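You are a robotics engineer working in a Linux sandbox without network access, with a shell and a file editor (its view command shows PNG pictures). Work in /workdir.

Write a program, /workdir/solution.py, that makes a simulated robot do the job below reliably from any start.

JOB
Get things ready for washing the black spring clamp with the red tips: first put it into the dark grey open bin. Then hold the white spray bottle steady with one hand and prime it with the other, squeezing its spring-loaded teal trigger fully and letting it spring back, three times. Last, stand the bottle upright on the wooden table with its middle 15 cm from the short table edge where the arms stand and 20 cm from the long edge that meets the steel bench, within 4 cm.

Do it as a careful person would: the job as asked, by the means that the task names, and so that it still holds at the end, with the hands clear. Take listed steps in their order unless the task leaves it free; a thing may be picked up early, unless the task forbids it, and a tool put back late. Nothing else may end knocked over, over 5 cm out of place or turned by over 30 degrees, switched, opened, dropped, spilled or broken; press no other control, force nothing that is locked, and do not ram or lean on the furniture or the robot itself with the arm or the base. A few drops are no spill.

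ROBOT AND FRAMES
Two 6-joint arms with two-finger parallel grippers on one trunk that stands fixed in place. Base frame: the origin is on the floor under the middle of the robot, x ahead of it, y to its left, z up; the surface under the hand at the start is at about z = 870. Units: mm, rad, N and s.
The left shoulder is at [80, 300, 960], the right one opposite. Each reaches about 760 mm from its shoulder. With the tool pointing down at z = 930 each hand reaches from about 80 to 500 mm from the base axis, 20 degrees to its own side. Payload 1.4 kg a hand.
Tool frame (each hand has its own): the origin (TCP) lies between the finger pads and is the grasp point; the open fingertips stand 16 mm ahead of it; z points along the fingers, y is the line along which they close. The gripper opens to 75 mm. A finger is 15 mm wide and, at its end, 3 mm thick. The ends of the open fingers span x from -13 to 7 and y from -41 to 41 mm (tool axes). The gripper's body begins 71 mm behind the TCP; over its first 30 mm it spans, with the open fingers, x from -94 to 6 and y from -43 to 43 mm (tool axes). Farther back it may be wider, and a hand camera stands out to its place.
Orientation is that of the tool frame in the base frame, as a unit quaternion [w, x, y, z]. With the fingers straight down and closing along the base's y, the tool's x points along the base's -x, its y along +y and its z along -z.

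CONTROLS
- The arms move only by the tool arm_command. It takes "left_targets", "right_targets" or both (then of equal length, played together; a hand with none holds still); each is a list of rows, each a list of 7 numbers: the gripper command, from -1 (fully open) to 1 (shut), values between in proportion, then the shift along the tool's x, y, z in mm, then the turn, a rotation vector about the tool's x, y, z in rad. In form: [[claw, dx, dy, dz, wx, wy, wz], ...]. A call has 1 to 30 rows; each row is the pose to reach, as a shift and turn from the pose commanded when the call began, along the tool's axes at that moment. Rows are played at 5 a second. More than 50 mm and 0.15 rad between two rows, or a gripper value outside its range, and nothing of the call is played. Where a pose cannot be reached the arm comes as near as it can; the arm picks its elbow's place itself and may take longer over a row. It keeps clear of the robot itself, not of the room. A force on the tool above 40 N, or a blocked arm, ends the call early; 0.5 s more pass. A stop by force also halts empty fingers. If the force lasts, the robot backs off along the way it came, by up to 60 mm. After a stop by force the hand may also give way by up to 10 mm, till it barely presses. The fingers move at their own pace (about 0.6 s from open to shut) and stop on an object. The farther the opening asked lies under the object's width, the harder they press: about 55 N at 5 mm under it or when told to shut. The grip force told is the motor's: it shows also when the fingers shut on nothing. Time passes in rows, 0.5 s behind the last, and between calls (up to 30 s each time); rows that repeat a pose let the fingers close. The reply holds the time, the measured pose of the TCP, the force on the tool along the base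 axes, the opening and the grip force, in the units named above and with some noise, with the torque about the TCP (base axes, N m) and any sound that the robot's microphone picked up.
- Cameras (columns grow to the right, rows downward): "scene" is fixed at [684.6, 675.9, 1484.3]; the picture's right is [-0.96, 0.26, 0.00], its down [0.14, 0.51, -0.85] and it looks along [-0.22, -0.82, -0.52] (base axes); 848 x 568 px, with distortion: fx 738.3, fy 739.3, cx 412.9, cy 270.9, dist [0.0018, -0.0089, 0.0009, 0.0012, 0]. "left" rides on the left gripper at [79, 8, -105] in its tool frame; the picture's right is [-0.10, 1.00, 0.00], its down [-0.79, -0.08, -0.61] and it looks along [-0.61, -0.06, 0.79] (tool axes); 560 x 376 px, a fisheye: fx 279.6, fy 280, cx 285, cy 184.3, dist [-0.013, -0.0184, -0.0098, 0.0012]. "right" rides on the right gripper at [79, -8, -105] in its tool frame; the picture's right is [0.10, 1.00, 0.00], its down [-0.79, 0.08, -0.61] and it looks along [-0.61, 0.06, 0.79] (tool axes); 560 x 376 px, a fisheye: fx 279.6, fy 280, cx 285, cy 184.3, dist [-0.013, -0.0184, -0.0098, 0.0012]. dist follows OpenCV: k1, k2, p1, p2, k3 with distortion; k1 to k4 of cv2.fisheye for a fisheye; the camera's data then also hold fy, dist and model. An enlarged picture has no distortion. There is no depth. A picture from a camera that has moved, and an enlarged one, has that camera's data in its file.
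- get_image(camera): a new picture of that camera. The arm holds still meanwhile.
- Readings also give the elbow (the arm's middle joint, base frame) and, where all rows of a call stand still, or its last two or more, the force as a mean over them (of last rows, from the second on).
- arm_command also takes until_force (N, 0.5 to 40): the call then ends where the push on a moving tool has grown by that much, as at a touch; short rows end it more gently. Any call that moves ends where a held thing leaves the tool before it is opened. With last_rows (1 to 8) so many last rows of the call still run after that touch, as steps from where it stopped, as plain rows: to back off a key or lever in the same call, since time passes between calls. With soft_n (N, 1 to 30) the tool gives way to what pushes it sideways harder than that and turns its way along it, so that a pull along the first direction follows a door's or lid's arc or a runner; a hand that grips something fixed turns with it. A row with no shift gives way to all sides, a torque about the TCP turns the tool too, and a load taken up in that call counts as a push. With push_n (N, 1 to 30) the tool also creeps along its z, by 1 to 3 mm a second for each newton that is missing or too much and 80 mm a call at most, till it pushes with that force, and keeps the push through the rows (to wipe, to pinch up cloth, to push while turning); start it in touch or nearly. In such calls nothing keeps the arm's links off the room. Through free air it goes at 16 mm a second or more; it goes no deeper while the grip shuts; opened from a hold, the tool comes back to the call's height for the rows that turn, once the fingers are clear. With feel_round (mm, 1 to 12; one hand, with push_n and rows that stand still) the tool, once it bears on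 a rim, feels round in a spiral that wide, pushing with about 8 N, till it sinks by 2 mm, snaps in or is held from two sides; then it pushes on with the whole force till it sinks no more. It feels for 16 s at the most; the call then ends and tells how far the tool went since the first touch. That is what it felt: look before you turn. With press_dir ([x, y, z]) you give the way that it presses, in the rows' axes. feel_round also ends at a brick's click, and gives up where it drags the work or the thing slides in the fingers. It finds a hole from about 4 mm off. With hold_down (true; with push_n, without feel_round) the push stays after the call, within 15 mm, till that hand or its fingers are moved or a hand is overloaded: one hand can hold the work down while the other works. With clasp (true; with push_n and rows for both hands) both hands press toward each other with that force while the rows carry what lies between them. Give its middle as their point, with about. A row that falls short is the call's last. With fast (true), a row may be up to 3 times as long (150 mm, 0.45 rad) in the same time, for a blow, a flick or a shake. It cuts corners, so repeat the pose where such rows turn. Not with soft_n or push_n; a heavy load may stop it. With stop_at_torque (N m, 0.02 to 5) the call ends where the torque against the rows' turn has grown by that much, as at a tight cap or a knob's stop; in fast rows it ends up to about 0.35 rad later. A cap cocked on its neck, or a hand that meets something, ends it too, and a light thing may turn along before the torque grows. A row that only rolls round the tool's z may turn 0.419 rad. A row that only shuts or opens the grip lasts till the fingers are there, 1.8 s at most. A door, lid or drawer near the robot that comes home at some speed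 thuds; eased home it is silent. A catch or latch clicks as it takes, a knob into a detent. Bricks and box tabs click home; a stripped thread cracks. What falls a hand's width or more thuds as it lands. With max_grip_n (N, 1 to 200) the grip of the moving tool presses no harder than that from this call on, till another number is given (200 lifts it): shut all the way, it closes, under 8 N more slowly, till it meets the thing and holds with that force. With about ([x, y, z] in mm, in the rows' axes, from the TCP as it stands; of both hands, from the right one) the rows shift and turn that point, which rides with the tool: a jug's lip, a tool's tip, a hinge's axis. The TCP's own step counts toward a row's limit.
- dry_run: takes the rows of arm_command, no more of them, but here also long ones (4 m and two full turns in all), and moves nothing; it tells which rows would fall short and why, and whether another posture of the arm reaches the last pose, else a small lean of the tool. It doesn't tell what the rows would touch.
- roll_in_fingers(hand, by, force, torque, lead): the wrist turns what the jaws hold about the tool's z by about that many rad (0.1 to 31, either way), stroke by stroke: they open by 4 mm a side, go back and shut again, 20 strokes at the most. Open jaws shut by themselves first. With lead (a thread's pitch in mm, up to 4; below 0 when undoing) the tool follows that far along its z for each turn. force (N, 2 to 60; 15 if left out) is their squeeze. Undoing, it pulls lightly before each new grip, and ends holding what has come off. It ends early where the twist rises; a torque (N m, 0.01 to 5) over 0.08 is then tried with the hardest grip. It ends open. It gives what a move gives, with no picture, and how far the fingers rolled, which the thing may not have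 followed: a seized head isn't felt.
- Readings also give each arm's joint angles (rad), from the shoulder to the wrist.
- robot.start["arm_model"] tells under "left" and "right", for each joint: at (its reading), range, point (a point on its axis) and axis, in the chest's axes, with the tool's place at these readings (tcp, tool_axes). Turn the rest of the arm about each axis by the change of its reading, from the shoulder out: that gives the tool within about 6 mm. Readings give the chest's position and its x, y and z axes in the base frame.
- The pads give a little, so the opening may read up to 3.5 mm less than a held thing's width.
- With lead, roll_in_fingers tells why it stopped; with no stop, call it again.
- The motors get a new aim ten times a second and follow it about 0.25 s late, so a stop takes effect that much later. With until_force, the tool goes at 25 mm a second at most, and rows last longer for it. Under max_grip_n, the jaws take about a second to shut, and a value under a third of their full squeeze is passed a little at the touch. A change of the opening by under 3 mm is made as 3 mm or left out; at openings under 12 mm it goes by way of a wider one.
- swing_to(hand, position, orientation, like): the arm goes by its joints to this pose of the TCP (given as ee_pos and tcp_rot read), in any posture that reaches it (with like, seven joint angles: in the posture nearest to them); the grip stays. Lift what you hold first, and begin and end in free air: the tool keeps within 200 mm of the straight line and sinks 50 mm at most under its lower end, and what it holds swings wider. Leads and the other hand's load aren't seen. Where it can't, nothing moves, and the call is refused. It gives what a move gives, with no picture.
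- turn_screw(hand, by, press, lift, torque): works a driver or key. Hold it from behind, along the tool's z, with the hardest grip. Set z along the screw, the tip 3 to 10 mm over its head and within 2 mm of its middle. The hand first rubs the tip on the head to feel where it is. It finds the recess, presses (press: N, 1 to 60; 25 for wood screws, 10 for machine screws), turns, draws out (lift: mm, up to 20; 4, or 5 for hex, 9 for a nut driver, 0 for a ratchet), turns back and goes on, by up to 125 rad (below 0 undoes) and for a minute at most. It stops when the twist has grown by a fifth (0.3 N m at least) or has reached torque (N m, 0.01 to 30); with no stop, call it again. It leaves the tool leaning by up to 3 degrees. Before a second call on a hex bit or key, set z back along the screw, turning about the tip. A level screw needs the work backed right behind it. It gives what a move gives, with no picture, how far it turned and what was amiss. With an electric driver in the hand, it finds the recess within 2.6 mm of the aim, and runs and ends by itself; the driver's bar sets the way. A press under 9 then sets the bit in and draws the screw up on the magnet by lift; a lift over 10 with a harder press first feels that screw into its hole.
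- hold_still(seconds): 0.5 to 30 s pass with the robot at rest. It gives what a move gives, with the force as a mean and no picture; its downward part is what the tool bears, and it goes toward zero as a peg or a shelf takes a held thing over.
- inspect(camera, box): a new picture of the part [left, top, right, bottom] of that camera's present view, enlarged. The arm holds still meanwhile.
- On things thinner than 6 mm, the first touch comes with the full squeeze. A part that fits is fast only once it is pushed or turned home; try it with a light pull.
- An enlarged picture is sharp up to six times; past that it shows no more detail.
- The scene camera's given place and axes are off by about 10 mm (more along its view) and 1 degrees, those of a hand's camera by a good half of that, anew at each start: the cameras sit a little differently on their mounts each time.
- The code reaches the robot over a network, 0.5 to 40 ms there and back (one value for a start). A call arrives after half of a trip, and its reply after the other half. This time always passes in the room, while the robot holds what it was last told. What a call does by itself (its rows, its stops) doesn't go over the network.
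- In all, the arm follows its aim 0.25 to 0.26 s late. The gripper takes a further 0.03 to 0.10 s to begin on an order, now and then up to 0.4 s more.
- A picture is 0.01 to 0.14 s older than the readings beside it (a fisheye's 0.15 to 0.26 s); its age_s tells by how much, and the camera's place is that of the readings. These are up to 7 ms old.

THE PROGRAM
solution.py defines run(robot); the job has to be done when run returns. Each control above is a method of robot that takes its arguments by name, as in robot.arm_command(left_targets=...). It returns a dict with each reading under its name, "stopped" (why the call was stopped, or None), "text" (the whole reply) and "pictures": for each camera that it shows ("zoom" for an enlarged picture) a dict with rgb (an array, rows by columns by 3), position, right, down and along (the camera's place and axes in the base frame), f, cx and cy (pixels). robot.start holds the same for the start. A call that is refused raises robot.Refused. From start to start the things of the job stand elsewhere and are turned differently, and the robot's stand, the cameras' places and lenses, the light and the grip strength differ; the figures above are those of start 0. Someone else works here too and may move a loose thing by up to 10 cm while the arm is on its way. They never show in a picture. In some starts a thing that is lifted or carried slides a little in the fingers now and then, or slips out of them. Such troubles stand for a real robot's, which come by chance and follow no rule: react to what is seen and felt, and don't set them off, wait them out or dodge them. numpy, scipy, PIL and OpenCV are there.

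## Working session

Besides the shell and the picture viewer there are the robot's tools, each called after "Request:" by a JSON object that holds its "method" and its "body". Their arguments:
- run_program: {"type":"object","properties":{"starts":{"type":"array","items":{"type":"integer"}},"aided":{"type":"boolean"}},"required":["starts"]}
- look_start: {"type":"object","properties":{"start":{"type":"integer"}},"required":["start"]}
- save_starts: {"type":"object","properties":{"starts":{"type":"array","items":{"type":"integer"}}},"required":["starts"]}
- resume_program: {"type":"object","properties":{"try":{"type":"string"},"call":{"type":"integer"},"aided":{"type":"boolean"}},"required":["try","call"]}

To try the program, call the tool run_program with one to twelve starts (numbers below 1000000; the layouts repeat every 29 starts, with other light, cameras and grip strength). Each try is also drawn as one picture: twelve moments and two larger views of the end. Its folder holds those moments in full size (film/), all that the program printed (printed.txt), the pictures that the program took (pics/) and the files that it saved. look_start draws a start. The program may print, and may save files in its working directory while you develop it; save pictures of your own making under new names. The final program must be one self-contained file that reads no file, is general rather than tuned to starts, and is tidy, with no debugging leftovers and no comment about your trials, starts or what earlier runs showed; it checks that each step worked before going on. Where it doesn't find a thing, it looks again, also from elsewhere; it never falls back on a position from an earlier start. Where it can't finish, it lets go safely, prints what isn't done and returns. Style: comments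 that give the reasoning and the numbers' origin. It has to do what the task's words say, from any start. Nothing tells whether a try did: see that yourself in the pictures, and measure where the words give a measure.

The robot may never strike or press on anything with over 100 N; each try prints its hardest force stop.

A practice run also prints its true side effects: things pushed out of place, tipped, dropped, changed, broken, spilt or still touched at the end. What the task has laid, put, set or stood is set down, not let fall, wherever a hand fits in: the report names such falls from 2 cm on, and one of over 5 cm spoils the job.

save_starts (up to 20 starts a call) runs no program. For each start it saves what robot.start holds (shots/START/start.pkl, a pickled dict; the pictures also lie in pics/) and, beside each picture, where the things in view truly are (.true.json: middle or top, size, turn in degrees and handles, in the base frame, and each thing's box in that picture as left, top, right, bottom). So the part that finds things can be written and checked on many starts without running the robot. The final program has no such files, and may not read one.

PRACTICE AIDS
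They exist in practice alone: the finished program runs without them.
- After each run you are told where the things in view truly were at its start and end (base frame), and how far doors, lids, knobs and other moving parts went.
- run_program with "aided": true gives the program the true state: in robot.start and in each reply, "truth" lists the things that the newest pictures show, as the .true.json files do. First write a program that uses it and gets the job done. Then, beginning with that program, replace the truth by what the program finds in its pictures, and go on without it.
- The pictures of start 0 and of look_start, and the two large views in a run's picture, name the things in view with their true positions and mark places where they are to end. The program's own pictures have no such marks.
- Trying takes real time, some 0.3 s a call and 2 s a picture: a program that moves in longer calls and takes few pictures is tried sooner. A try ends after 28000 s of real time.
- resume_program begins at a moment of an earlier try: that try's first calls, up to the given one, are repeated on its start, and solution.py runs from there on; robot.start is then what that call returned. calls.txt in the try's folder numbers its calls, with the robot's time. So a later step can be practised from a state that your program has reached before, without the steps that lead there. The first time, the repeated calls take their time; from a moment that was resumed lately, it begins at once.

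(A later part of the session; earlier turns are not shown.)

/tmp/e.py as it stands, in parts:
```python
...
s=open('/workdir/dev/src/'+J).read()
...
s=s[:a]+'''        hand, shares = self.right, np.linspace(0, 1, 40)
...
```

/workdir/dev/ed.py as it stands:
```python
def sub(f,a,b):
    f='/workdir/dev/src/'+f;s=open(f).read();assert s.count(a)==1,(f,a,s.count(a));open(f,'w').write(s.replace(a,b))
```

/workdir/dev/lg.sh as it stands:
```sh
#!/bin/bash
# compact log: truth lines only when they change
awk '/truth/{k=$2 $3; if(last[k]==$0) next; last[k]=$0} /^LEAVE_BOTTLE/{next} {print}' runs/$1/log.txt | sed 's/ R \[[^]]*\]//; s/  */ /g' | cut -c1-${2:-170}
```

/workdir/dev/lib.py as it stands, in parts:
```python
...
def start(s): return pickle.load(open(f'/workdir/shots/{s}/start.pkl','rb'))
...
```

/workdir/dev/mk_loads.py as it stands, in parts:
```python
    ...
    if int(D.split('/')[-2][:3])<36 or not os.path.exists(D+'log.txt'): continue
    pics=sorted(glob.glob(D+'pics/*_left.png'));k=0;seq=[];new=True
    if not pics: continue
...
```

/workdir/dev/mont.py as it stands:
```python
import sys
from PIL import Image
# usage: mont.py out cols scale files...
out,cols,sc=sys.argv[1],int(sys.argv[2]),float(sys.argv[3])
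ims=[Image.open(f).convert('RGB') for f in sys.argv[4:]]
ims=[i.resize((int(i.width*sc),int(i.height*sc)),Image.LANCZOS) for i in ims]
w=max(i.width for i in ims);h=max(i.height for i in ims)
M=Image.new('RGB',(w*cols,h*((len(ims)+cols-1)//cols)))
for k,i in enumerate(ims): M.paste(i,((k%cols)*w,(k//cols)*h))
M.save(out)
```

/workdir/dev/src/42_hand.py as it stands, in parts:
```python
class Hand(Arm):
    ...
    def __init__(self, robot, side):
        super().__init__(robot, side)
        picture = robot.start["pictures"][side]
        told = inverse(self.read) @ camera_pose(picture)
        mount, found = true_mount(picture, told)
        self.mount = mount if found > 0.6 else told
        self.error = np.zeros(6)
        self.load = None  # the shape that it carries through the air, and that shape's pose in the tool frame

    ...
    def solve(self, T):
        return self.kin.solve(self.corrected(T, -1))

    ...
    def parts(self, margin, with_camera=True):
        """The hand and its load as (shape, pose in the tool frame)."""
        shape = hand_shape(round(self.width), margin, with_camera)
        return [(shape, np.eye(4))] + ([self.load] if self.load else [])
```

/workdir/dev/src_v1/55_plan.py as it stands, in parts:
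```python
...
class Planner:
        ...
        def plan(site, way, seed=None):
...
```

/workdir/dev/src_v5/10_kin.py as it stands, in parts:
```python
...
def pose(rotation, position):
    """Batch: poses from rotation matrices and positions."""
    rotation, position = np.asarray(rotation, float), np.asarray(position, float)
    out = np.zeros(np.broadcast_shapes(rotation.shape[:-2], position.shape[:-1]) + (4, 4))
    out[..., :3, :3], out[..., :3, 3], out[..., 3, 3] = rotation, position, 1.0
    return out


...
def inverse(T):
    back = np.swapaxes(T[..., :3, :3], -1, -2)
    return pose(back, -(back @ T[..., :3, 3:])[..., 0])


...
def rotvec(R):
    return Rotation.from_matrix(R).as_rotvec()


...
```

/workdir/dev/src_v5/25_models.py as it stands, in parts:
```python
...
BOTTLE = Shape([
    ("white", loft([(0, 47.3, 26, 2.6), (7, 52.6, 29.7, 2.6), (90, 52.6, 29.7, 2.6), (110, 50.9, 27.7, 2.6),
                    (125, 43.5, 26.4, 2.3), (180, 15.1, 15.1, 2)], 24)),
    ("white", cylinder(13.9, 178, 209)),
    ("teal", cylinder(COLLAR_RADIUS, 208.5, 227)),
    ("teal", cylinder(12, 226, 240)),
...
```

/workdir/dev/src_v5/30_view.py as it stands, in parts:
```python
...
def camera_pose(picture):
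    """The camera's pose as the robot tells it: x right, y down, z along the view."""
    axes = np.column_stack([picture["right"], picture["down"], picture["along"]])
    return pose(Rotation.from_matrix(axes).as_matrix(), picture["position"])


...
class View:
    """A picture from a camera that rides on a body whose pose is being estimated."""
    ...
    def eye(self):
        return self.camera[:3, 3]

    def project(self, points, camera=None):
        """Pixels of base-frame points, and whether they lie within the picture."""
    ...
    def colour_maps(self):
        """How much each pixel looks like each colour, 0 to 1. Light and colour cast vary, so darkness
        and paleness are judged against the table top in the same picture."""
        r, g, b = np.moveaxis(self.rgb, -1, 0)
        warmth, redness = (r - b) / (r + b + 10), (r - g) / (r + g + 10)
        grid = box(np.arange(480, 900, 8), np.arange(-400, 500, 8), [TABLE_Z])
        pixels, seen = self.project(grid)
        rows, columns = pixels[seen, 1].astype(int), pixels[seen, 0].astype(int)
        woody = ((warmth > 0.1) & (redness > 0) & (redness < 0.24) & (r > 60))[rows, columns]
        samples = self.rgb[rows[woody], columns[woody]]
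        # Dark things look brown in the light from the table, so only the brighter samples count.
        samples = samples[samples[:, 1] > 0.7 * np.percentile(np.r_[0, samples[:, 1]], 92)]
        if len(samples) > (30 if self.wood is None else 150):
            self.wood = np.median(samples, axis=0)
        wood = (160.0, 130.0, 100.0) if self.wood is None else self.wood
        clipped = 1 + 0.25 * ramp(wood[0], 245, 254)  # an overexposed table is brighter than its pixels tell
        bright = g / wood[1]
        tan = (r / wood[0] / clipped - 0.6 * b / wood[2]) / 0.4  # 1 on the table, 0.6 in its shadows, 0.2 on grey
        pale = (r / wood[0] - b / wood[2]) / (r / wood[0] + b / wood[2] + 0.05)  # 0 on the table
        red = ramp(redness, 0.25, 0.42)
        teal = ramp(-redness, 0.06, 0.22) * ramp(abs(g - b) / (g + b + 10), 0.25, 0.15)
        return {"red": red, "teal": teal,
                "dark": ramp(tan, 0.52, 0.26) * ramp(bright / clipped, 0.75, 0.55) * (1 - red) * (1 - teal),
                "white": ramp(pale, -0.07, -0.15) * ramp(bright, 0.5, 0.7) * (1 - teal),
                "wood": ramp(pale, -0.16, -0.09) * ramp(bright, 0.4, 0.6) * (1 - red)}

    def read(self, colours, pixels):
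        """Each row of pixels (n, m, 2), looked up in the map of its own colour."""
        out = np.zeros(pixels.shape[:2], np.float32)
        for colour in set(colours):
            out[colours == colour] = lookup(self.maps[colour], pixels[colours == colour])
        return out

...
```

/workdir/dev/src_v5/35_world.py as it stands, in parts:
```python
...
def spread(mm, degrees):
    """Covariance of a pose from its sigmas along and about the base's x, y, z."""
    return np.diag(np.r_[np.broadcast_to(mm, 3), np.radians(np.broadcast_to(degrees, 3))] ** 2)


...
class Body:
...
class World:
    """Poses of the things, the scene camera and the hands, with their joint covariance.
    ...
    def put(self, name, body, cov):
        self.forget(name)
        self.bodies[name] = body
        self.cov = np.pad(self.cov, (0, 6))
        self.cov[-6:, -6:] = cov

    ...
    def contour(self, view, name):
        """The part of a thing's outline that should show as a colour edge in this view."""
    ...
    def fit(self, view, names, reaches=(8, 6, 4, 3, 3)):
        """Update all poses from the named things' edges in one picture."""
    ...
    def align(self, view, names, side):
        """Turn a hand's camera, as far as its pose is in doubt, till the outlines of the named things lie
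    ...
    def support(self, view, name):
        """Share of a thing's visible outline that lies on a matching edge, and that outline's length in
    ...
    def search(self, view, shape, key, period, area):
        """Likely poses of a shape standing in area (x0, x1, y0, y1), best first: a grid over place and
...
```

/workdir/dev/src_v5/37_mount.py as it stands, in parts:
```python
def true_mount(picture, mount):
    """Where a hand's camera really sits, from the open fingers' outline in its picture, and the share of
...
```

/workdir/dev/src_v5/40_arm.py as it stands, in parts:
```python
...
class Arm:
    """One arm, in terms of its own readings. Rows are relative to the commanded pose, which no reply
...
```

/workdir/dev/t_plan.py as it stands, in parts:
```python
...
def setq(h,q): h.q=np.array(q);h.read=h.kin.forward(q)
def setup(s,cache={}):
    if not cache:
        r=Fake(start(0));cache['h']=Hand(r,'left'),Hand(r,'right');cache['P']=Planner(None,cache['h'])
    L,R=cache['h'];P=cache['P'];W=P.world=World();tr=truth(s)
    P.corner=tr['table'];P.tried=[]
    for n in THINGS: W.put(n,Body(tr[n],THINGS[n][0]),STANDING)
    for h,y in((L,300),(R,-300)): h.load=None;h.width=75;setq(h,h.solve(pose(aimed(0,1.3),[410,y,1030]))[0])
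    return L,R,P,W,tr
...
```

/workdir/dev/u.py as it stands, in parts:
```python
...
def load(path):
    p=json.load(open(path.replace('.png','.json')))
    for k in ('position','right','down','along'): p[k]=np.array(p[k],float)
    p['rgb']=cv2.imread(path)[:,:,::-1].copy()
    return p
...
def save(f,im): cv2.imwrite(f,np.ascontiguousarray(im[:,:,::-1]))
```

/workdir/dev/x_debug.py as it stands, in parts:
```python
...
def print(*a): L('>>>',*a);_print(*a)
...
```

```bash
cd /workdir; for s in 126 132 134 135; do echo "== $s"; dev/lg.sh 046_start$s 150 | grep -B4 -A9 "STOPPED.*left hand" | grep -v ">>>\|RECOVER\|^ r #" | cut -c1-125 | head -28; done
```

```text
== 126
 load 12 0.94 [ 1.1 -0.3 0.1] [-0.2 -0.2 1. ] w 39.7 [506 47 1001|4 -9 17]
 look 13 left bin bo 80/267 bi 90/277 err [ 1.9 -3.8 -6.3] [ 0.9 1.7 -0.7] [525 5 870|92 -0 -0]
 release 2 fall 24 [515 31 923|92 31 173] [1. 9. 2.] [-42. 58. 12.]
 l #30 move 45 [514 31 1010|87 36 162] miss [0.4 0.2 2.6] [-0.1 -0.2 0.1] F [-6. 3. -3.] w 39.7
 STOPPED stopped in row 17 (left hand): the held thing left the tool; the commanded pose is now the measured one
 l #32 grip [ 0. 40.] w 0.0 gf 43.4 shift [0. 0. 0.] [-0. 0.2 -0. ]
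 l #33 move 63 [519 29 994|88 35 164] miss [-0.5 0.3 -5.5] [ 0.4 0.6 -0. ] F [ 3. -1. -1.] w 0.0
 look 14 scene None bo 79/158 bi 69/182 tu 98/184 bl 100/92 bl 99/103 
 NEW bin [520 -8 870|95 -0 0]
 l #35 move 295 [408 301 1033|-180 16 -180] miss [-2. 0.7 3. ] [-0.3 -0.4 0.2] F [ 4. -0. 2.] w 0.0
 look 15 scene None bo 74/170 tu 98/184 bl 100/92 bl 98/64 
== 132
 TEXT heard: click {'heard': 'click'}
 l #75 grip [ 0 45] w 43.3 gf 34.0 shift [ 7.2 1.6 -2.1] [-0.4 -2.2 1.7]
 l #76 grip [75.] w 75.1 gf 0.0 shift [-5.9 -1.8 -1.7] [ 0.6 1.7 -1.7]
 l #77 move 2 [535 -195 1066|-91 77 -1] miss [ 0.2 0.1 -1.9] [0.2 0.3 0.1] F [ 2. -1. 0.] w 75.1
 STOPPED stopped in row 2 (left hand): the held thing left the tool; the commanded pose is now the measured one
 TEXT heard: click {'heard': 'click'}
 l #79 grip [75.] w 75.1 gf 0.1 shift [ 1.4 1.2 -0.8] [0. 0.2 0.3]
 l #80 move 89 [543 -103 1042|-86 77 1] miss [-0.7 -0. -0.3] [ 0.3 0.1 -0.3] F [ 5. -2. -1.] w 75.1
 look 25 scene None bi 100/109 tu 99/158 bl 92/78 bl 98/75 bo 93/193 
 l #85 move 415 [408 300 1031|180 16 -180] miss [-2.3 -1. 0.6] [-0.1 -0.5 -0.1] F [ 3. -1. 1.] w 75.1
== 134
 l #15 move 28 [687 275 888|154 46 -176] miss [-1. -0.6 0.5] [ 0.2 0. -0.2] F [-3. -0. 1.] w 75.1
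 look 6 left clamp bo 56/112 bi 99/47 tu 93/102 bl 98/28 bl 63/100 cl 89/125 err [ 2.6 3.3 -14.8] [ 2.9 2.9 -0.2] [692 273 87
PINCH_CLAMP
 l #17 grip [ 0. 40.] w 48.9 gf 32.1 shift [ 0.1 0. -2.5] [-0. 0.1 -0.2]
 STOPPED stopped in row 11 (left hand): the held thing left the tool; the commanded pose is now the measured one
 l #19 grip [ 0. 40.] w 0.0 gf 14.3 shift [ 0. 1. -2.3] [-0.1 0. -0.1]
 l #20 move 45 [688 275 997|147 55 175] miss [ 1.2 -0.2 -2.1] [-0. 0.5 -0. ] F [6. 0. 1.] w 0.0
 look 7 scene None bo 99/69 bi 97/29 tu 90/135 bl 100/74 bl 100/44 cl 94/91 
 NEW clamp [692 269 870|61 -0 -0]
 l #22 move 280 [409 300 1035|179 16 -180] miss [-0.5 0.2 5.1] [ 0. -0.8 -0.5] F [4. 0. 3.] w 0.0
 look 8 scene None bo 97/71 bi 96/27 tu 92/135 bl 100/74 bl 100/66 cl 94/89 
== 135
 l #15 move 17 [738 232 891|156 52 175] miss [ 1.2 -0.1 4.5] [-0.1 -0.4 -0.1] F [ 0. -0. 2.] w 75.0
 look 6 left clamp tu 99/83 bl 87/88 cl 88/115 bl? 19/15 err [ 5.2 8.8 -10.9] [ 2.2 1.8 -2. ] [752 226 870|81 -0 -0]
PINCH_CLAMP
 l #18 grip [ 0. 40.] w 45.4 gf 32.9 shift [ 0.8 -0.1 -0.2] [0.1 0. 0.1]
 STOPPED stopped in row 10 (left hand): the held thing left the tool; the commanded pose is now the measured one
 l #20 grip [ 0. 40.] w 0.0 gf 0.1 shift [-0.4 -0.1 -0.6] [-0.1 0.1 -0. ]
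 l #21 move 46 [738 232 997|150 61 169] miss [-0.2 0.3 -3. ] [0.1 0.6 0.1] F [-2. 0. -2.] w 0.0
 look 7 scene None bo 87/263 tu 89/73 bl 100/82 bl 100/28 
 l #23 move 335 [409 302 1034|-180 16 -180] miss [-1.2 1.8 4. ] [-0.1 -0.4 0.2] F [ 5. -1. 3.] w 0.0
 look 8 scene None bo 87/180 bi 99/74 tu 98/159 bl 100/82 bl 100/40 cl 95/148 
 NEW clamp [752 230 870|78 -0 -0]
--
 l #45 move 56 [726 212 942|158 54 -175] miss [ -4.1 1.5 -14.2] [0.4 2.2 0.6] F [-1. 1. -3.] w 41.0
LAY_CLAMP
 load 16 0.87 [-0.6 -4.2 -0.4] [ 1.3 1.4 -8.3] w 41.0 [749 200 927|65 -2 -2]
 release 8 fall 40 [675 54 930|171 49 -177] [ 0. 21. 35.] [ 8. 41. -2.]
 STOPPED stopped in row 9 (left hand): the held thing left the tool; the commanded pose is now the measured one
 l #48 grip [ 0. 40.] w 0.0 gf 43.8 shift [-0.1 0. 0.2] [0. 0. 0.]
 look 17 scene None bo 91/197 bi? 100/13 tu 100/166 bl 100/83 bl 100/74 cl 93/149 
 NEW clamp [722 228 870|45 -0 -0]
 l #50 move 317 [410 301 1032|180 16 -180] miss [-0.4 0.7 1.8] [-0. -0.2 -0. ] F [4. 0. 2.] w 0.0
 look 18 scene None bo 90/178 bi 99/70 tu 100/166 bl 100/83 bl 99/36 cl 90/154 
BIN_CLAMP
```

```bash
cd /workdir; python3 dev/mont.py /tmp/m.png 3 0.62 runs/046_start131/ov{22,24,26}.jpg runs/046_start126/ov{12,13,14}.jpg;  dev/lg.sh 046_start131 140 | grep "look.* left\|corner\|>>>" | sed 's/\(look [0-9]* left [a-zA-Z]*\) .*err/\1 err/' | awk 'NR<10 || NR>22' | head -32; dev/lg.sh 046_start132 150 | sed -n '/TEXT heard/,$p' | grep "grip \[ 0 45\|TEXT\|STOP\|>>>\|STAND" | cut -c1-90
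```

```text
 corner [456 -436 870|1 0 0] 0.93
 look 3 left None err [-2. 18.3 -2. ] [-0.2 2.4 1.4] 
 look 4 left clamp err [ 2. 17.9 -8.3] [-0.3 2.8 1. ] [694 224 870|81 0 -0]
 look 5 left clamp err [ 5. 21.4 -9.7] [-0.2 2.7 0.9] [695 224 870|81 0 -0]
 look 6 left clamp err [ 5.2 20.3 -9.7] [-0.4 2.7 0.8] [695 224 870|80 0 -0]
 look 9 left bin err [ 9. 15. -12.7] [0.5 2.8 0.6] [692 24 870|140 0 -0]
 look 11 left bin err [ 9.6 16.6 -11.9] [0.7 2.7 0.8] [693 23 870|140 0 -0]
 look 12 left bin err [11.2 19.4 -7.7] [-1.1 2.7 2.1] [692 24 870|140 0 -0]
 look 22 left bottle err [19.5 18.4 -2.4] [-1.1 2.7 2.1] [570 -166 870|-176 0 -0]
 look 59 left bottle err [21.6 16.4 -3. ] [-0.8 2.8 2.1] [582 -165 870|-179 -0 0]
>>> Trouble: the left hand does not see the bottle.
 look 66 left bottle err [18.7 18.6 0.1] [-1.8 6.3 1.6] [589 -137 870|-81 0 0]
>>> Trouble: the left hand cannot get at the bottle.
 look 72 left bottle err [ 5.8 11.9 -7.3] [ 2.3 3.6 -0.9] [574 -163 870|177 0 0]
 look 73 left bottle err [ 7.3 10.8 -7.9] [ 2.6 3.5 -0.9] [574 -163 870|177 0 0]
 look 75 left bottle err [ 7.8 10.2 -9. ] [ 2.8 3.3 -0.9] [582 -165 870|-180 -0 0]
>>> Done: the clamp is in the bin, and the bottle is primed and stands in its place.
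 TEXT heard: click {'heard': 'click'}
 l #72 grip [ 0 45] w 42.9 gf 38.5 shift [ 5.6 -0.8 -1.8] [-0.4 -2.4 1.5]
 TEXT heard: click {'heard': 'click'}
 l #75 grip [ 0 45] w 43.3 gf 34.0 shift [ 7.2 1.6 -2.1] [-0.4 -2.2 1.7]
 STOPPED stopped in row 2 (left hand): the held thing left the tool; the commanded pose is
 TEXT heard: click {'heard': 'click'}
>>> Trouble: stopped in row 2 (left hand): the held thing left the tool; the commanded pos
 TEXT heard: click {'heard': 'click'}
 l #106 grip [ 0 45] w 42.9 gf 35.7 shift [ 7.5 1.7 -3.2] [-0.6 -2.6 1.3]
STAND_BOTTLE
>>> Done: the clamp is in the bin, and the bottle is primed and stands in its place.
```

View /tmp/m.png

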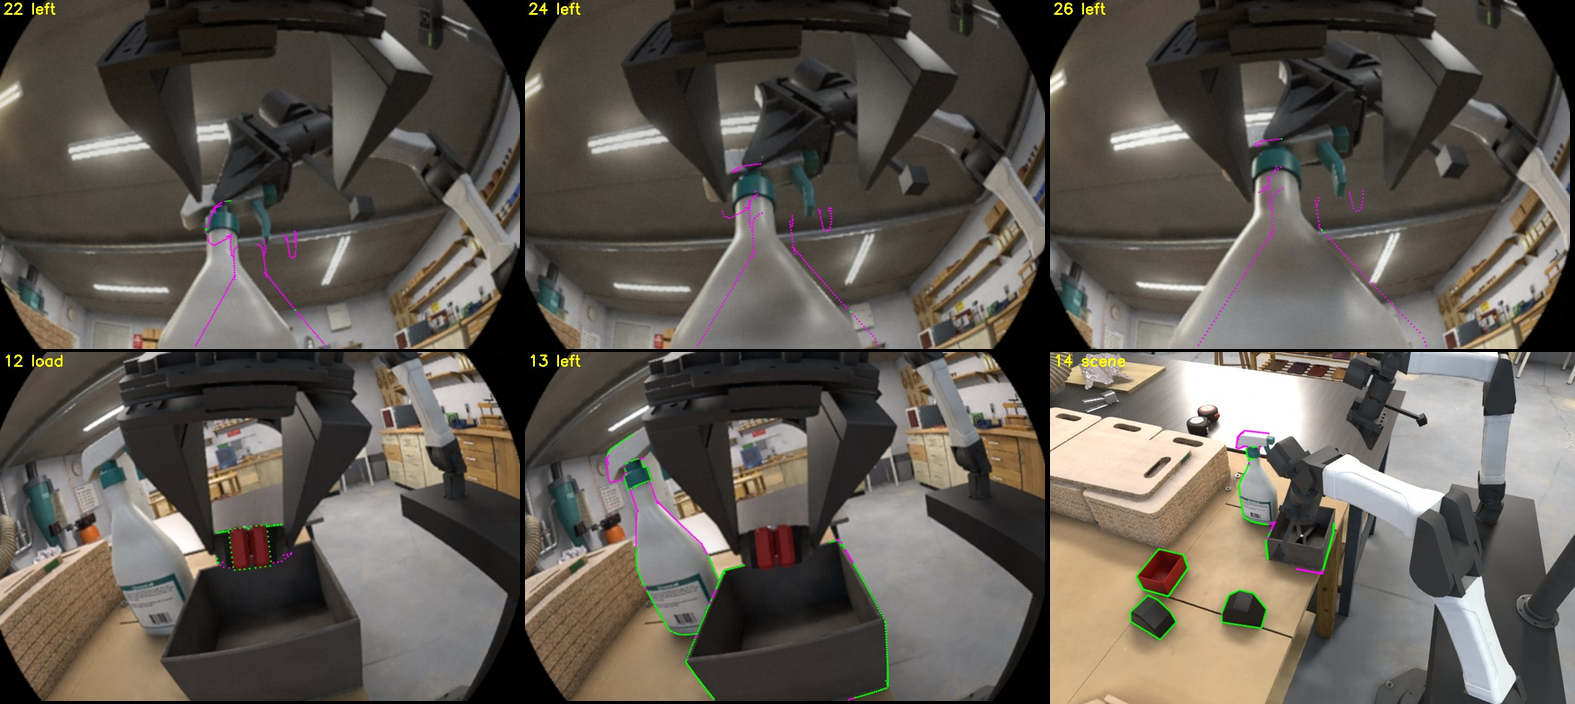

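```bash
cd /workdir; cat dev/t_look.py | head -50; dev/lg.sh 046_start131 140 | grep -B7 -A1 "look 22 \|look 12 "; ls runs/046_start131/pics/*left.png | head -14 | xargs -n1 basename | tr '\n' ' '
```

```text
exec(open('/workdir/dev/t_plan.py').read().split("if __name__")[0])
rng=np.random.default_rng(1)
def trial(s,bin_=None):
    L,R,P,W,tr=setup(s);o=f'{s:2d} '
    if bin_ is not None: W.bodies['bin'].T=bin_;o+=f'bin {(bin_-tr["table"])[:2,3].round()} '
    W.forget('clamp');p=P.head_grip(R);setq(R,R.solve(p.pose)[0]);R.width=22;t=time.time()
    p=P.priming_spot(R,L)
    if p:
        S=p.pose;o+=f'spot {p.cost:.0f} {(S-tr["table"])[:2,3].round()} {deg(wrap(yaw_of(S)-np.pi))} b{p.choice:.0f} rL {L.solve(S@P.squeeze_pose(-.2))[1]:.0f} '
        W.bodies["bottle"].T=S;p=P.head_grip(R);setq(R,R.solve(p.pose)[0]);q=P.squeeze(L);o+=f"grip {p.cost:.0f} {deg(p.choice[:2])} sq {q.cost:.0f} "
    p=P.last_spot(R);S=p.pose;o+=f'| last {p.cost:.0f} off {np.linalg.norm((S-tr["table"])[:3,3]-GOAL):.0f} {deg(wrap(yaw_of(S)-np.pi))} b{p.choice:.0f} room {P.load_room(BOTTLE,S[None],["bottle"])[0]:.0f} {time.time()-t:.0f}s'
    print(o,flush=True)
for s in (0,9,14,20,24): trial(s)
sys.exit()
trial(10,on_table(520,-62,np.radians(92)))
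for s in (0,10,12,27,1,4):
    tr=truth(s);d=tr['table'][:3,3]+GOAL-tr['bin'][:3,3];trial(s,shift(*(d/np.linalg.norm(d)*80)[:2])@tr['bin'])
 load 10 0.67 [-0.5 -0.9 -0.2] [ 0.8 -0.4 -0.9] w 51.8 [661 48 995|49 1 -16]
 look 11 left bin bo 76/165 bi 96/216 err [ 9.6 16.6 -11.9] [0.7 2.7 0.8] [693 23 870|140 0 -0]
 release 7 fall 35 [695 17 923|141 61 -176] [ 0. 4. 24.] [-21. 29. -2.]
 l #29 move 42 [696 17 1011|135 68 178] miss [ 0.9 -0.2 3.7] [-0.4 -0.4 0.1] F [-9. 4. -4.] w 51.8
 l #30 move 17 [694 18 994|136 66 179] miss [ -1.4 0.5 -11.2] [0.7 1.1 0. ] F [ 3. -1. 0.] w 51.8
 l #31 move 10 [695 17 1003|136 67 178] miss [-0.9 0.5 -1.6] [0.2 0.5 0.3] F [-6. 2. -2.] w 51.8
 l #32 move 72 [697 15 932|141 61 -176] miss [ 0.9 -1.5 8.8] [-0.6 -0.8 0. ] F [-4. 1. -0.] w 51.8
 look 12 left bin bi? 0/137 tu 90/50 err [11.2 19.4 -7.7] [-1.1 2.7 2.1] [692 24 870|140 0 -0]
 look 13 scene bin bo 94/234 bi 80/59 tu 92/65 bl? 100/13 [690 27 870|139 0 -0]
--
 r #61 move 1 [565 -166 1120|-176 61 180] miss [-0.7 0.3 -2.2] [-0. 0.7 0. ] F [-5. -2. -3.] w 74.9
 look 21 right bottle bi 89/141 tu 89/63 bl 97/35 bo 82/220 err [-8.2 10.2 5.5] [-0.8 -2.2 2.8] [570 -166 870|-176 0 -0]
 r #63 grip [ 0 10] w 24.0 gf 13.5 shift [ 0.8 -0.5 -1. ] [ 0. -0.2 -0. ]
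 r #64 grip [ 0 200] w 24.0 gf 53.4 shift [0. 0.3 0. ] [-0. 0.2 0. ]
 squeeze 0 [555 -161 1068|-86 78 0] [-0.21]
 l #66 move 366 [547 -44 1043|-88 78 -2] miss [-0.1 1. 1. ] [-0. 0.3 -0.1] F [-1. 1. 2.] w 63.7
 l #67 grip [75.] w 74.9 gf 0.1 shift [-1.2 -1.4 0.1] [-0.1 -0.1 0. ]
 look 22 left bottle bo? 3/215 err [19.5 18.4 -2.4] [-1.1 2.7 2.1] [570 -166 870|-176 0 -0]
 look 23 scene bottle bi 74/141 tu 99/80 bl? 100/20 bo 93/150 [580 -164 870|-177 -0 -0]
000_left.png 012_left.png 015_left.png 017_left.png 025_left.png 029_left.png 032_left.png 033_left.png 036_left.png 037_left.png 045_left.png 088_left.png 091_left.png 094_left.png 
```

```bash
cd /workdir; export OMP_NUM_THREADS=1; cat > dev/t_align.py <<'EOF'
exec(open('/workdir/dev/t_plan.py').read().split("if __name__")[0])
import re
from PIL import Image
def Ps(s):
    v=list(map(float,re.split(r'[ |]+',s.strip())));return pose(Rotation.from_euler('ZYX',v[3:],degrees=True).as_matrix(),v[:3])
D='/workdir/runs/046_start131/'
L,R,P,W,tr=setup(15)
st=start(0);told=inverse(Arm(type('R',(),{'start':st}),'left').read)@camera_pose(st['pictures']['left'])
pics=sorted(glob.glob(D+'pics/*_left.png'));L.mount=true_mount(load(pics[0]),told)[0]
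wood=None
for f in pics[1:11]:
    p=load(f);T=camera_pose(p)@inverse(told);v=View(p,Body(T),L.mount,wood);wood=v.wood;print(f[-12:],wood.round())
p=load(pics[11]);ims=[]
setq(R,R.solve(Ps('565 -166 1120|-176 61 180'))[0]);R.width=24
for mm,dg in ((6,1.5),(9,2.3),(12,3.3),(15,5)):
    W=World();W.put('bottle',Body(Ps('570 -166 870|-176 0 0'),BOTTLE),spread((5,5,.1),(.1,.1,4)));W.put('left',Body(Ps('547 -44 1043|-88 78 -2')),spread(mm,dg))
    W.screens=[(s,W.bodies['left'],T) for s,T in L.parts(2,False)]+[(s,Body(R.T),T) for s,T in R.parts(6)]
    v=View(p,W.bodies['left'],L.mount,wood);T0=W['left'];W.align(v,['bottle'],'left');a=np.degrees(rotvec((inverse(T0)@W['left'])[:3,:3])).round(1)
    W.fit(v,['bottle'],(12,9,6,4,3,3));print(mm,dg,a,W.support(v,'bottle'),(W['left']-T0)[:3,3].round())
    im=p['rgb'].copy()
    for q in v.project(W.contour(v,'bottle')[0])[0]: cv2.circle(im,tuple(q.astype(int)),1,(255,0,255),-1)
    ims.append(im[::-1,::-1])
m=(np.dstack([v.maps['white'],v.maps['teal'],v.maps['dark']*.5])*255).astype(np.uint8)[::-1,::-1]
Image.fromarray(np.hstack([ims[1],m,np.array(Image.open(D+'ov12.jpg').resize((560,376)))])).save('/tmp/m.png')
EOF
python3 dev/t_align.py
```

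```text
012_left.png [197. 167. 130.]
015_left.png [184. 154. 117.]
017_left.png [170. 143. 110.]
025_left.png [145. 123.  93.]
029_left.png [166. 139. 107.]
032_left.png [218. 185. 141.]
033_left.png [213. 180. 137.]
036_left.png [223. 189. 146.]
037_left.png [212. 180. 139.]
045_left.png [63. 56. 50.]
6 1.5 [ 5.5  3.5 -0.1] (np.float64(0.5212137780207764), 214) [-11.  -6.  -5.]
9 2.3 [ 6.5  4.3 -1.6] (np.float64(0.5305357528623893), 215) [-10.  -5.  -4.]
12 3.3 [ 6.3  4.3 -1.3] (np.float64(0.5323781927452242), 216) [-11.  -6.  -4.]
15 5 [ 6.6  4.3 -1.7] (np.float64(0.5305357528623893), 215) [-12.  -6.  -4.]
```

View /tmp/m.png

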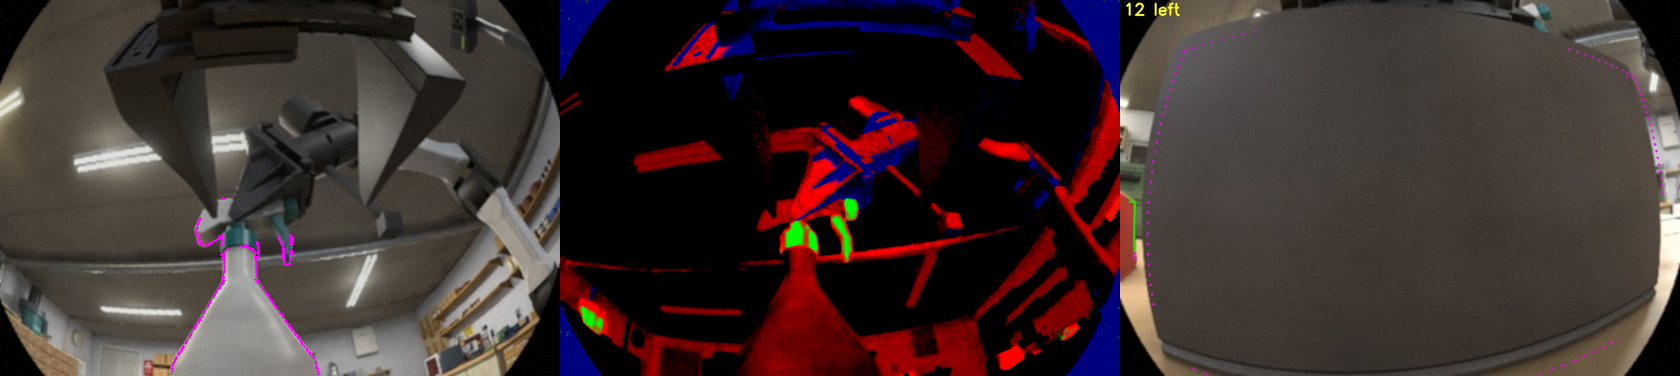

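```bash
cd /workdir; export OMP_NUM_THREADS=1; cat > dev/t_wood.py <<'EOF'
exec(open('/workdir/dev/lib.py').read())
out=[]
for D in sorted(glob.glob('/workdir/runs/04[36]_start*/')):
    for cam in('left','right'):
        wood=None;Ws=[]
        for f in sorted(glob.glob(D+f'pics/*_{cam}.png'))[1:]:
            p=load(f);v=View(p,Body(camera_pose(p)),np.eye(4),wood);wood=v.wood;Ws.append(wood)
        Ws=np.array(Ws);w=(Ws[:,0]-Ws[:,2])/(Ws[:,0]+Ws[:,2]+10)
        out.append((round(float(w.min()/np.median(w)),2),round(float(w.max()/np.median(w)),2),round(float(Ws[:,1].min()/np.median(Ws[:,1])),2),round(float(w[0]),2),round(float(np.median(w)),2),D[-4:-1],cam[0]))
print(sorted(out)[:7]);print(sorted(out,key=lambda o:o[2])[:6]);print(sorted(out,key=lambda o:-o[1])[:3]);print(sorted(o[4] for o in out)[::5])
EOF
python3 dev/t_wood.py
cat > /tmp/e.py <<'EOF'
exec(open('/workdir/dev/ed.py').read())
sub('30_view.py','''        woody = ((warmth > 0.1) & (redness > 0) & (redness < 0.24) & (r > 60))[rows, columns]
        samples = self.rgb[rows[woody], columns[woody]]
        # Dark things look brown in the light from the table, so only the brighter samples count.
''','''        # Dark things look brown in the light from the table. So the table has to look about as warm and as bright
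        # as it did before, and only the brighter samples count.
        r0, _, b0 = (0, 0, 0) if self.wood is None else self.wood
        woody = (warmth > max(0.1, 0.75 * (r0 - b0) / (r0 + b0 + 10))) & (redness > 0) & (redness < 0.24) & (r > max(60, 0.45 * r0))
        samples = self.rgb[rows, columns][woody[rows, columns]]
''')
EOF
python3 /tmp/e.py; python3 dev/t_wood.py; python3 dev/t_align.py | tail -3
for w in "left bottle" "right bottle" "left bin" "left clamp"; do k=$(echo $w | cut -d' ' -f2 | cut -c1-2); echo -n "$w: "; cat runs/04[0236]*/log.txt | grep "look [0-9]* $w" | grep -o " $k?* [0-9]*/[0-9]*" | awk '{split($2,a,"/"); if($1~/\?/) q++; else if(a[2]>=25) h[int(a[1]/5)*5]++} END{for(i=50;i<=100;i+=5) printf "%d:%d ",i,h[i]; print "unseen",q}'; done
```

```text
[(0.75, 1.06, 0.79, 0.19, 0.18, '118', 'l'), (0.76, 1.02, 0.83, 0.26, 0.25, '120', 'l'), (0.76, 1.06, 0.84, 0.21, 0.21, '122', 'l'), (0.81, 1.09, 0.83, 0.22, 0.2, '126', 'l'), (0.82, 1.35, 0.34, 0.21, 0.16, '129', 'l'), (0.83, 1.09, 0.9, 0.22, 0.2, '123', 'l'), (0.84, 1.0, 0.96, 0.22, 0.22, '130', 'r')]
[(0.82, 1.35, 0.34, 0.21, 0.16, '129', 'l'), (0.92, 1.17, 0.73, 0.2, 0.17, '117', 'l'), (0.9, 1.22, 0.73, 0.2, 0.2, '126', 'r'), (0.93, 1.09, 0.78, 0.2, 0.18, '134', 'l'), (0.75, 1.06, 0.79, 0.19, 0.18, '118', 'l'), (0.9, 1.08, 0.79, 0.23, 0.22, '127', 'l')]
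[(1.0, 1.95, 1.0, 0.2, 0.11, '131', 'l'), (0.82, 1.35, 0.34, 0.21, 0.16, '129', 'l'), (0.91, 1.22, 0.88, 0.23, 0.22, '119', 'l')]
[0.11, 0.17, 0.18, 0.2, 0.21, 0.22, 0.22, 0.24]
[(0.84, 1.1, 0.84, 0.2, 0.19, '132', 'l'), (0.87, 1.02, 0.92, 0.26, 0.27, '120', 'l'), (0.88, 1.03, 0.92, 0.22, 0.25, '123', 'r'), (0.88, 1.09, 0.85, 0.24, 0.22, '130', 'l'), (0.89, 1.06, 0.84, 0.22, 0.21, '126', 'l'), (0.89, 1.08, 0.86, 0.22, 0.22, '124', 'l'), (0.89, 1.09, 0.81, 0.2, 0.2, '135', 'l')]
[(0.97, 1.04, 0.68, 0.2, 0.2, '131', 'l'), (0.91, 1.22, 0.73, 0.2, 0.2, '126', 'r'), (0.94, 1.11, 0.77, 0.2, 0.18, '117', 'l'), (0.94, 1.09, 0.78, 0.2, 0.18, '134', 'l'), (0.94, 1.08, 0.79, 0.23, 0.22, '127', 'l'), (0.98, 1.17, 0.81, 0.2, 0.2, '118', 'r')]
[(0.95, 1.27, 0.85, 0.21, 0.17, '129', 'l'), (0.91, 1.22, 0.73, 0.2, 0.2, '126', 'r'), (0.9, 1.21, 0.89, 0.23, 0.22, '119', 'l')]
[0.14, 0.18, 0.2, 0.2, 0.21, 0.22, 0.22, 0.24]
9 2.3 [6.  4.3 0.3] (np.float64(0.7399425287356323), 205) [-12.  -9.  -5.]
12 3.3 [ 6.3  4.3 -1.3] (np.float64(0.7413777698355967), 205) [-11.  -9.  -5.]
15 5 [ 6.6  4.3 -1.7] (np.float64(0.7202586206896552), 204) [-11. -10.  -5.]
left bottle: 50:1 55:0 60:4 65:7 70:17 75:24 80:20 85:2 90:2 95:0 100:0 unseen 14
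right bottle: 50:0 55:1 60:5 65:19 70:27 75:32 80:40 85:65 90:42 95:5 100:0 unseen 
left bin: 50:0 55:1 60:0 65:1 70:2 75:3 80:5 85:9 90:25 95:52 100:4 unseen 3
left clamp: 50:1 55:1 60:1 65:4 70:5 75:2 80:7 85:26 90:87 95:88 100:2 unseen 12
```

```bash
cd /workdir; for d in runs/04[0236]_*/; do awk -v n=${d:6:2}${d:14} '/TEXT heard: click/{c=1} / l #[0-9]+ move/{p=$0} /l #[0-9]+ grip \[ *0 45\]/{match($0,/ w [0-9.]+/);w=substr($0,RSTART+3,RLENGTH-3);match($0,/gf [0-9.]+/);g=substr($0,RSTART+3,RLENGTH-3); match(p,/[0-9]+\|/);z=substr(p,RSTART,RLENGTH-1);o=o" "w(c?"":"(noclick)")"@"(z-870);c=0} /grip \[75/{if(c)o=o" LATE";c=0} END{if(o)printf "%s%s | ",n,o}' $d/log.txt; done | fold -w 200; echo; grep -n "" runs/046_start132/calls.txt | sed -n 76,81p; python3 dev/mont.py /tmp/m.png 3 0.66 runs/046_start132/ov24.jpg runs/043_start119/ov24.jpg $(ls runs/046_start129/ov*.jpg | sed -n "$(grep 'left bottle' runs/046_start129/log.txt | tail -1 | awk '{print $2}')p")
```

```text
76:76 192.8 s arm_command
77:77 194.5 s arm_command
78:78 196.8 s arm_command
79:79 198.4 s arm_command
80:80 202.7 s arm_command
81:81 204.3 s arm_commandawk: cmd. line:1: error: attempt to use non-function `w' in function call
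awk: cmd. line:1: error: attempt to use non-function `w' in function call
awk: cmd. line:1: error: attempt to use non-function `w' in function call
awk: cmd. line:1: error: attempt to use non-function `w' in function call
awk: cmd. line:1: error: attempt to use non-function `w' in function call
awk: cmd. line:1: error: attempt to use non-function `w' in function call
awk: cmd. line:1: error: attempt to use non-function `w' in function call
awk: cmd. line:1: error: attempt to use non-function `w' in function call
awk: cmd. line:1: error: attempt to use non-function `w' in function call
awk: cmd. line:1: error: attempt to use non-function `w' in function call
awk: cmd. line:1: error: attempt to use non-function `w' in function call
awk: cmd. line:1: error: attempt to use non-function `w' in function call
awk: cmd. line:1: error: attempt to use non-function `w' in function call
awk: cmd. line:1: error: attempt to use non-function `w' in function call
awk: cmd. line:1: error: attempt to use non-function `w' in function call
awk: cmd. line:1: error: attempt to use non-function `w' in function call
awk: cmd. line:1: error: attempt to use non-function `w' in function call
awk: cmd. line:1: error: attempt to use non-function `w' in function call
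awk: cmd. line:1: error: attempt to use non-function `w' in function call
awk: cmd. line:1: error: attempt to use non-function `w' in function call
awk: cmd. line:1: error: attempt to use non-function `w' in function call
awk: cmd. line:1: error: attempt to use non-function `w' in function call
awk: cmd. line:1: error: attempt to use non-function `w' in function call
awk: cmd. line:1: error: attempt to use non-function `w' in function call
awk: cmd. line:1: error: attempt to use non-function `w' in function call
awk: cmd. line:1: error: attempt to use non-function `w' in function call
```

View /tmp/m.png

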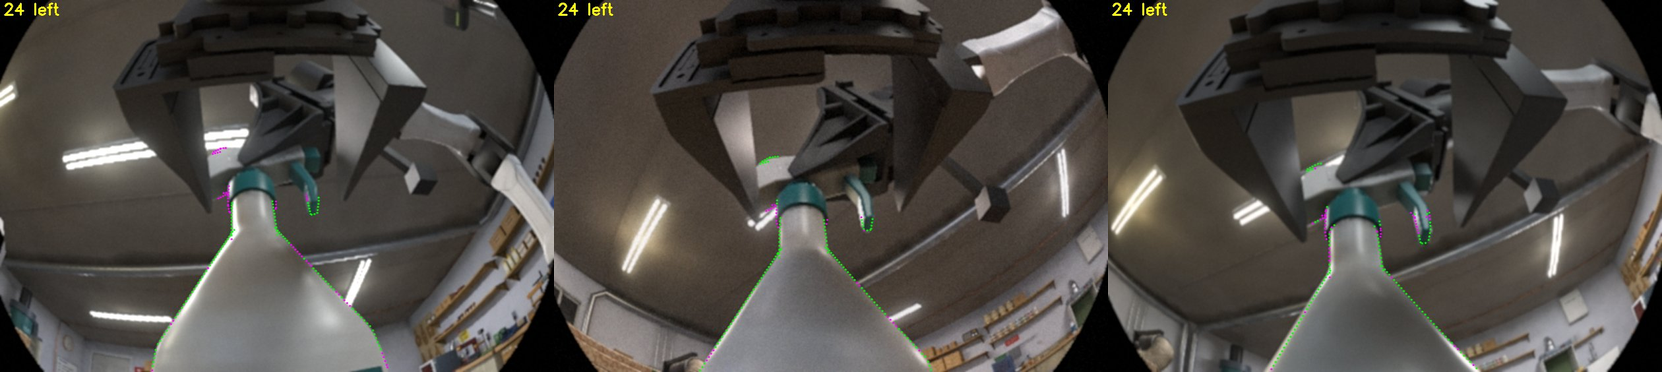

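```bash
cd /workdir; cat > dev/strokes.py <<'EOF'
import re,glob,sys
for D in sorted(sum((glob.glob(f'/workdir/runs/{a}*_start*/log.txt') for a in sys.argv[1:]),[])):
    o='';c=False;z=0
    for l in open(D):
        if 'heard: click' in l: c=True
        m=re.search(r'l #\d+ move \d+ \[\d+ -?\d+ (\d+)\|',l)
        if m: z=int(m[1])-870
        m=re.search(r'l #\d+ grip \[ *0 45\] w ([\d.]+)',l)
        if m: o+=' %.0f%s@%d'%(float(m[1]),'' if c else '(noclick)',z-198);c=False
        elif 'grip [75' in l and c: o+=' LATE';c=False
    if o: print(D.split('/')[-2][9:]+':'+o,end=' | ')
print()
EOF
python3 dev/strokes.py 037 038 039 04 | fold -w 220
```

```text
16: 43@-1 50@1 49@1 | 17: 43@1 43@-1 43@-2 | 18: 32(noclick)@1 49@0 49@0 50@-2 | 19: 44@-1 50@0 50@0 | 20: 44@0 44@-2 48@1 | 21: 44@1 44@-1 44@-2 | 18: 43@-1 48@-1 48@-1 | 32: 43@1 43@0 44@-3 | 33: 43@-2 48@0 44@0 | 51: 
43@0 49@0 44@-1 | 52: 43@0 43@-1 48@1 | 56: 46@0 43@-1 43@1 | 57: 48@1 47@1 43@1 | 87: 46@0 44@0 46@0 | 36: 47@1 50@0 50@0 | 38: 44@0 44@0 47@0 | 39: 43@1 49@1 49@1 | 41: 43@-1 43@0 43@-1 | 53: 48@1 49@1 46@-1 | 56: 44@-
1 49@0 49@0 | 39: 48@1 46@0 48@0 | 53: 49@0 48@-1 49@-1 | 14: 43@1 44@1 44@0 | 43: 43@1 43@0 43@0 | 72: 43@-1 43@-1 43@-1 | 116: 44@1 48@1 46@1 | 117: 43@0 43@1 43@0 | 118: 43@0 44@-1 44@-1 | 119: 43@0 48@0 43@1 | 120: 4
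3@1 43@-2 43@0 | 121: 43@0 48@1 43@-1 | 122: 49@0 49@0 49@0 | 123: 49@1 49@1 49@0 | 124: 43@0 48@-1 48@-1 | 125: 44@0 44@1 44@1 | 126: 43@-1 43@-1 43@0 | 127: 48@2 48@2 49@2 | 128: 42@1 42@0 42@2 | 129: 44@1 44@0 43@0 | 
130: 48@2 42@0 43@1 | 131: 43@-1 42@0 42@-1 | 132: 43@1 43@2 LATE 43@2 | 133: 43@0 43@0 43@-1 | 134: 48@1 44@-1 43@-1 | 135: 48@1 43@-1 49@1 | 
```

```bash
cd /workdir; dev/lg.sh 046_start126 150 | sed -n '/PICK_CLAMP/,/STOPPED/p' | grep -v "move [0-9] " | tail -32; python3 dev/mont.py /tmp/m.png 2 0.9 runs/046_start126/ov14.jpg runs/046_start126/ov11.jpg
```

```text
PICK_CLAMP
 pinch 20 [679 162 887|114 52 173] (3, -1) [23. 4. 38.]
 l #10 move 178 [654 203 972|108 53 166] miss [-0.2 0.5 -1.4] [ 0.2 0.1 -0.1] F [-4. -1. -0.] w 74.9
 l #11 grip [69] w 69.1 gf 0.1 shift [0. 0. 0.] [0. 0. 0.]
 look 4 scene None bo 83/224 bi 97/67 tu 98/84 bl 100/92 bl 100/52 
 look 5 left clamp bo? 0/52 bi 64/249 tu 96/292 bl? 100/21 cl 84/164 bl 87/31 err [ 5. -7.9 -7. ] [-0.4 1.6 -0.9] [689 131 870|7 0 -0]
 pinch 20 [679 162 887|113 51 173] (3, -1) [22. 4. 38.]
 l #14 move 63 [684 162 926|108 53 167] miss [ 1.6 -0. 4.3] [-0.1 -0.9 0.2] F [-9. -0. -2.] w 69.1
 look 6 scene None bo 83/229 bi 95/73 tu 99/98 bl 100/92 bl 100/56 
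 look 7 left clamp bo? 0/18 bi 99/84 tu 94/288 cl 73/119 bl 99/29 err [ 4.7 -5.4 -8.3] [-0.2 1.4 -0.9] [688 131 870|6 0 -0]
 pinch 20 [678 162 887|113 52 173] (3, -1) [22. 4. 38.]
 l #17 move 14 [679 163 912|111 53 170] miss [-1.7 0.8 -3.2] [0.2 0.5 0. ] F [2. 0. 2.] w 69.1
 l #19 move 28 [677 160 887|114 52 174] miss [-1. -0.6 0.1] [-0.2 0.3 -0.3] F [-7. -0. 0.] w 69.1
 look 8 left clamp bo 46/79 tu 89/238 cl 94/108 bl 74/29 err [ 4.7 -6.9 -7.9] [ 0. 1.6 -0.6] [686 131 870|6 0 0]
PINCH_CLAMP
 l #21 grip [ 0. 40.] w 40.3 gf 33.5 shift [ 0.5 -0.1 -0.5] [ 0. -0. 0.1]
 l #22 move 63 [679 159 949|108 54 166] miss [-2.4 0.6 -7.1] [0.3 1.2 0.2] F [-0. -1. -2.] w 40.3
LAY_CLAMP
 load 9 0.96 [-0.3 -0.5 0.8] [ 0.4 -0.2 1.6] w 40.3 [691 132 934|21 -5 -2]
 release 2 fall 24 [518 29 923|95 31 173] [1. 8. 2.] [-40. 59. 11.]
 l #24 move 213 [487 104 1029|88 34 162] miss [-0.8 0.4 -1.9] [ 0.5 0.1 -0.1] F [-4. 1. -2.] w 39.7
 load 10 0.92 [ 0.4 -0.5 -0. ] [ 0.1 -0.9 1.8] w 39.7 [492 82 1006|4 -10 18]
 look 11 left bin bo 78/239 bi 92/382 err [ 1.3 -5.3 -6.1] [ 0.5 1.8 -0.7] [525 4 870|92 -0 -0]
 release 2 fall 24 [516 30 923|93 31 173] [1. 8. 2.] [-41. 58. 11.]
 l #27 move 40 [501 71 1024|88 35 164] miss [0.1 0.8 2.6] [-0.1 -0.2 0.3] F [-6. 3. -4.] w 39.7
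 load 12 0.94 [ 1.1 -0.3 0.1] [-0.2 -0.2 1. ] w 39.7 [506 47 1001|4 -9 17]
 look 13 left bin bo 80/267 bi 90/277 err [ 1.9 -3.8 -6.3] [ 0.9 1.7 -0.7] [525 5 870|92 -0 -0]
 release 2 fall 24 [515 31 923|92 31 173] [1. 9. 2.] [-42. 58. 12.]
 l #30 move 45 [514 31 1010|87 36 162] miss [0.4 0.2 2.6] [-0.1 -0.2 0.1] F [-6. 3. -3.] w 39.7
 STOPPED stopped in row 17 (left hand): the held thing left the tool; the commanded pose is now the measured one
```

```bash
cd /workdir; cat > dev/slips.py <<'EOF'
import re,glob,sys
R=[]
for D in sorted(sum((glob.glob(f'/workdir/runs/{a}*_start*/log.txt') for a in sys.argv[1:]),[])):
    cur=None;n=D.split('/')[-2][9:];b=0
    for l in open(D):
        m=re.match(r' pinch (\d+) \[[^\]]*\] \((\d), -?1\) \[\s*(\S+?)\.\s+(\S+?)\.\s+(\S+?)\.',l)
        if m: plan=m.groups()
        if 'PINCH_CLAMP' in l: cur=[n,int(plan[1]),int(plan[2]),int(plan[3]),None,'?',0];R.append(cur)
        m=re.search(r'l #\d+ grip \[ 0. 40.\] w ([\d.]+)',l)
        if m and cur and cur[4] is None: cur[4]=float(m[1])
        if cur and ' l #' in l and 'move' in l: cur[6]+=1
        if cur and ('left the tool' in l or 'slipped' in l or 'missed' in l): cur[5]='SLIP@%d'%cur[6];cur=None
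        if cur and 'LET_GO' in l: cur[5]='ok';cur=None
for s in range(4):
    S=[r for r in R if r[1]==s];print('site',s,len(S),'bad:',[(r[0],r[2],r[3],r[4],r[5]) for r in S if r[5]!='ok'])
EOF
python3 dev/slips.py 037 038 039 04; grep -c "right hand): the held" runs/04[36]*/printed.txt | grep -v ":0"; dev/lg.sh 046_start126 150 | grep "NEW bin\|left bin"| cut -c1-20,70-
```

```text
site 0 4 bad: []
site 1 19 bad: [('134', -18, -2, 48.9, 'SLIP@0')]
site 2 12 bad: [('135', -11, 3, 45.4, 'SLIP@0')]
site 3 16 bad: [('39', 23, 5, 40.7, 'SLIP@0'), ('43', 29, 8, 40.9, 'SLIP@0'), ('14', 13, 8, None, 'SLIP@0'), ('126', 22, 4, 40.3, 'SLIP@4'), ('135', -16, -4, 41.0, 'SLIP@1')]
runs/046_start126/printed.txt:1
runs/046_start128/printed.txt:2
 NEW bin [531 -7 870
 NEW bin [527 2 870|
 look 11 left bin bo-0.7] [525 4 870|92 -0 -0]
 look 13 left bin bo-0.7] [525 5 870|92 -0 -0]
 NEW bin [520 -8 870
 look 17 left bin bo-1.9] [524 -17 870|93 -0 0]
 NEW bin [524 -17 87
```

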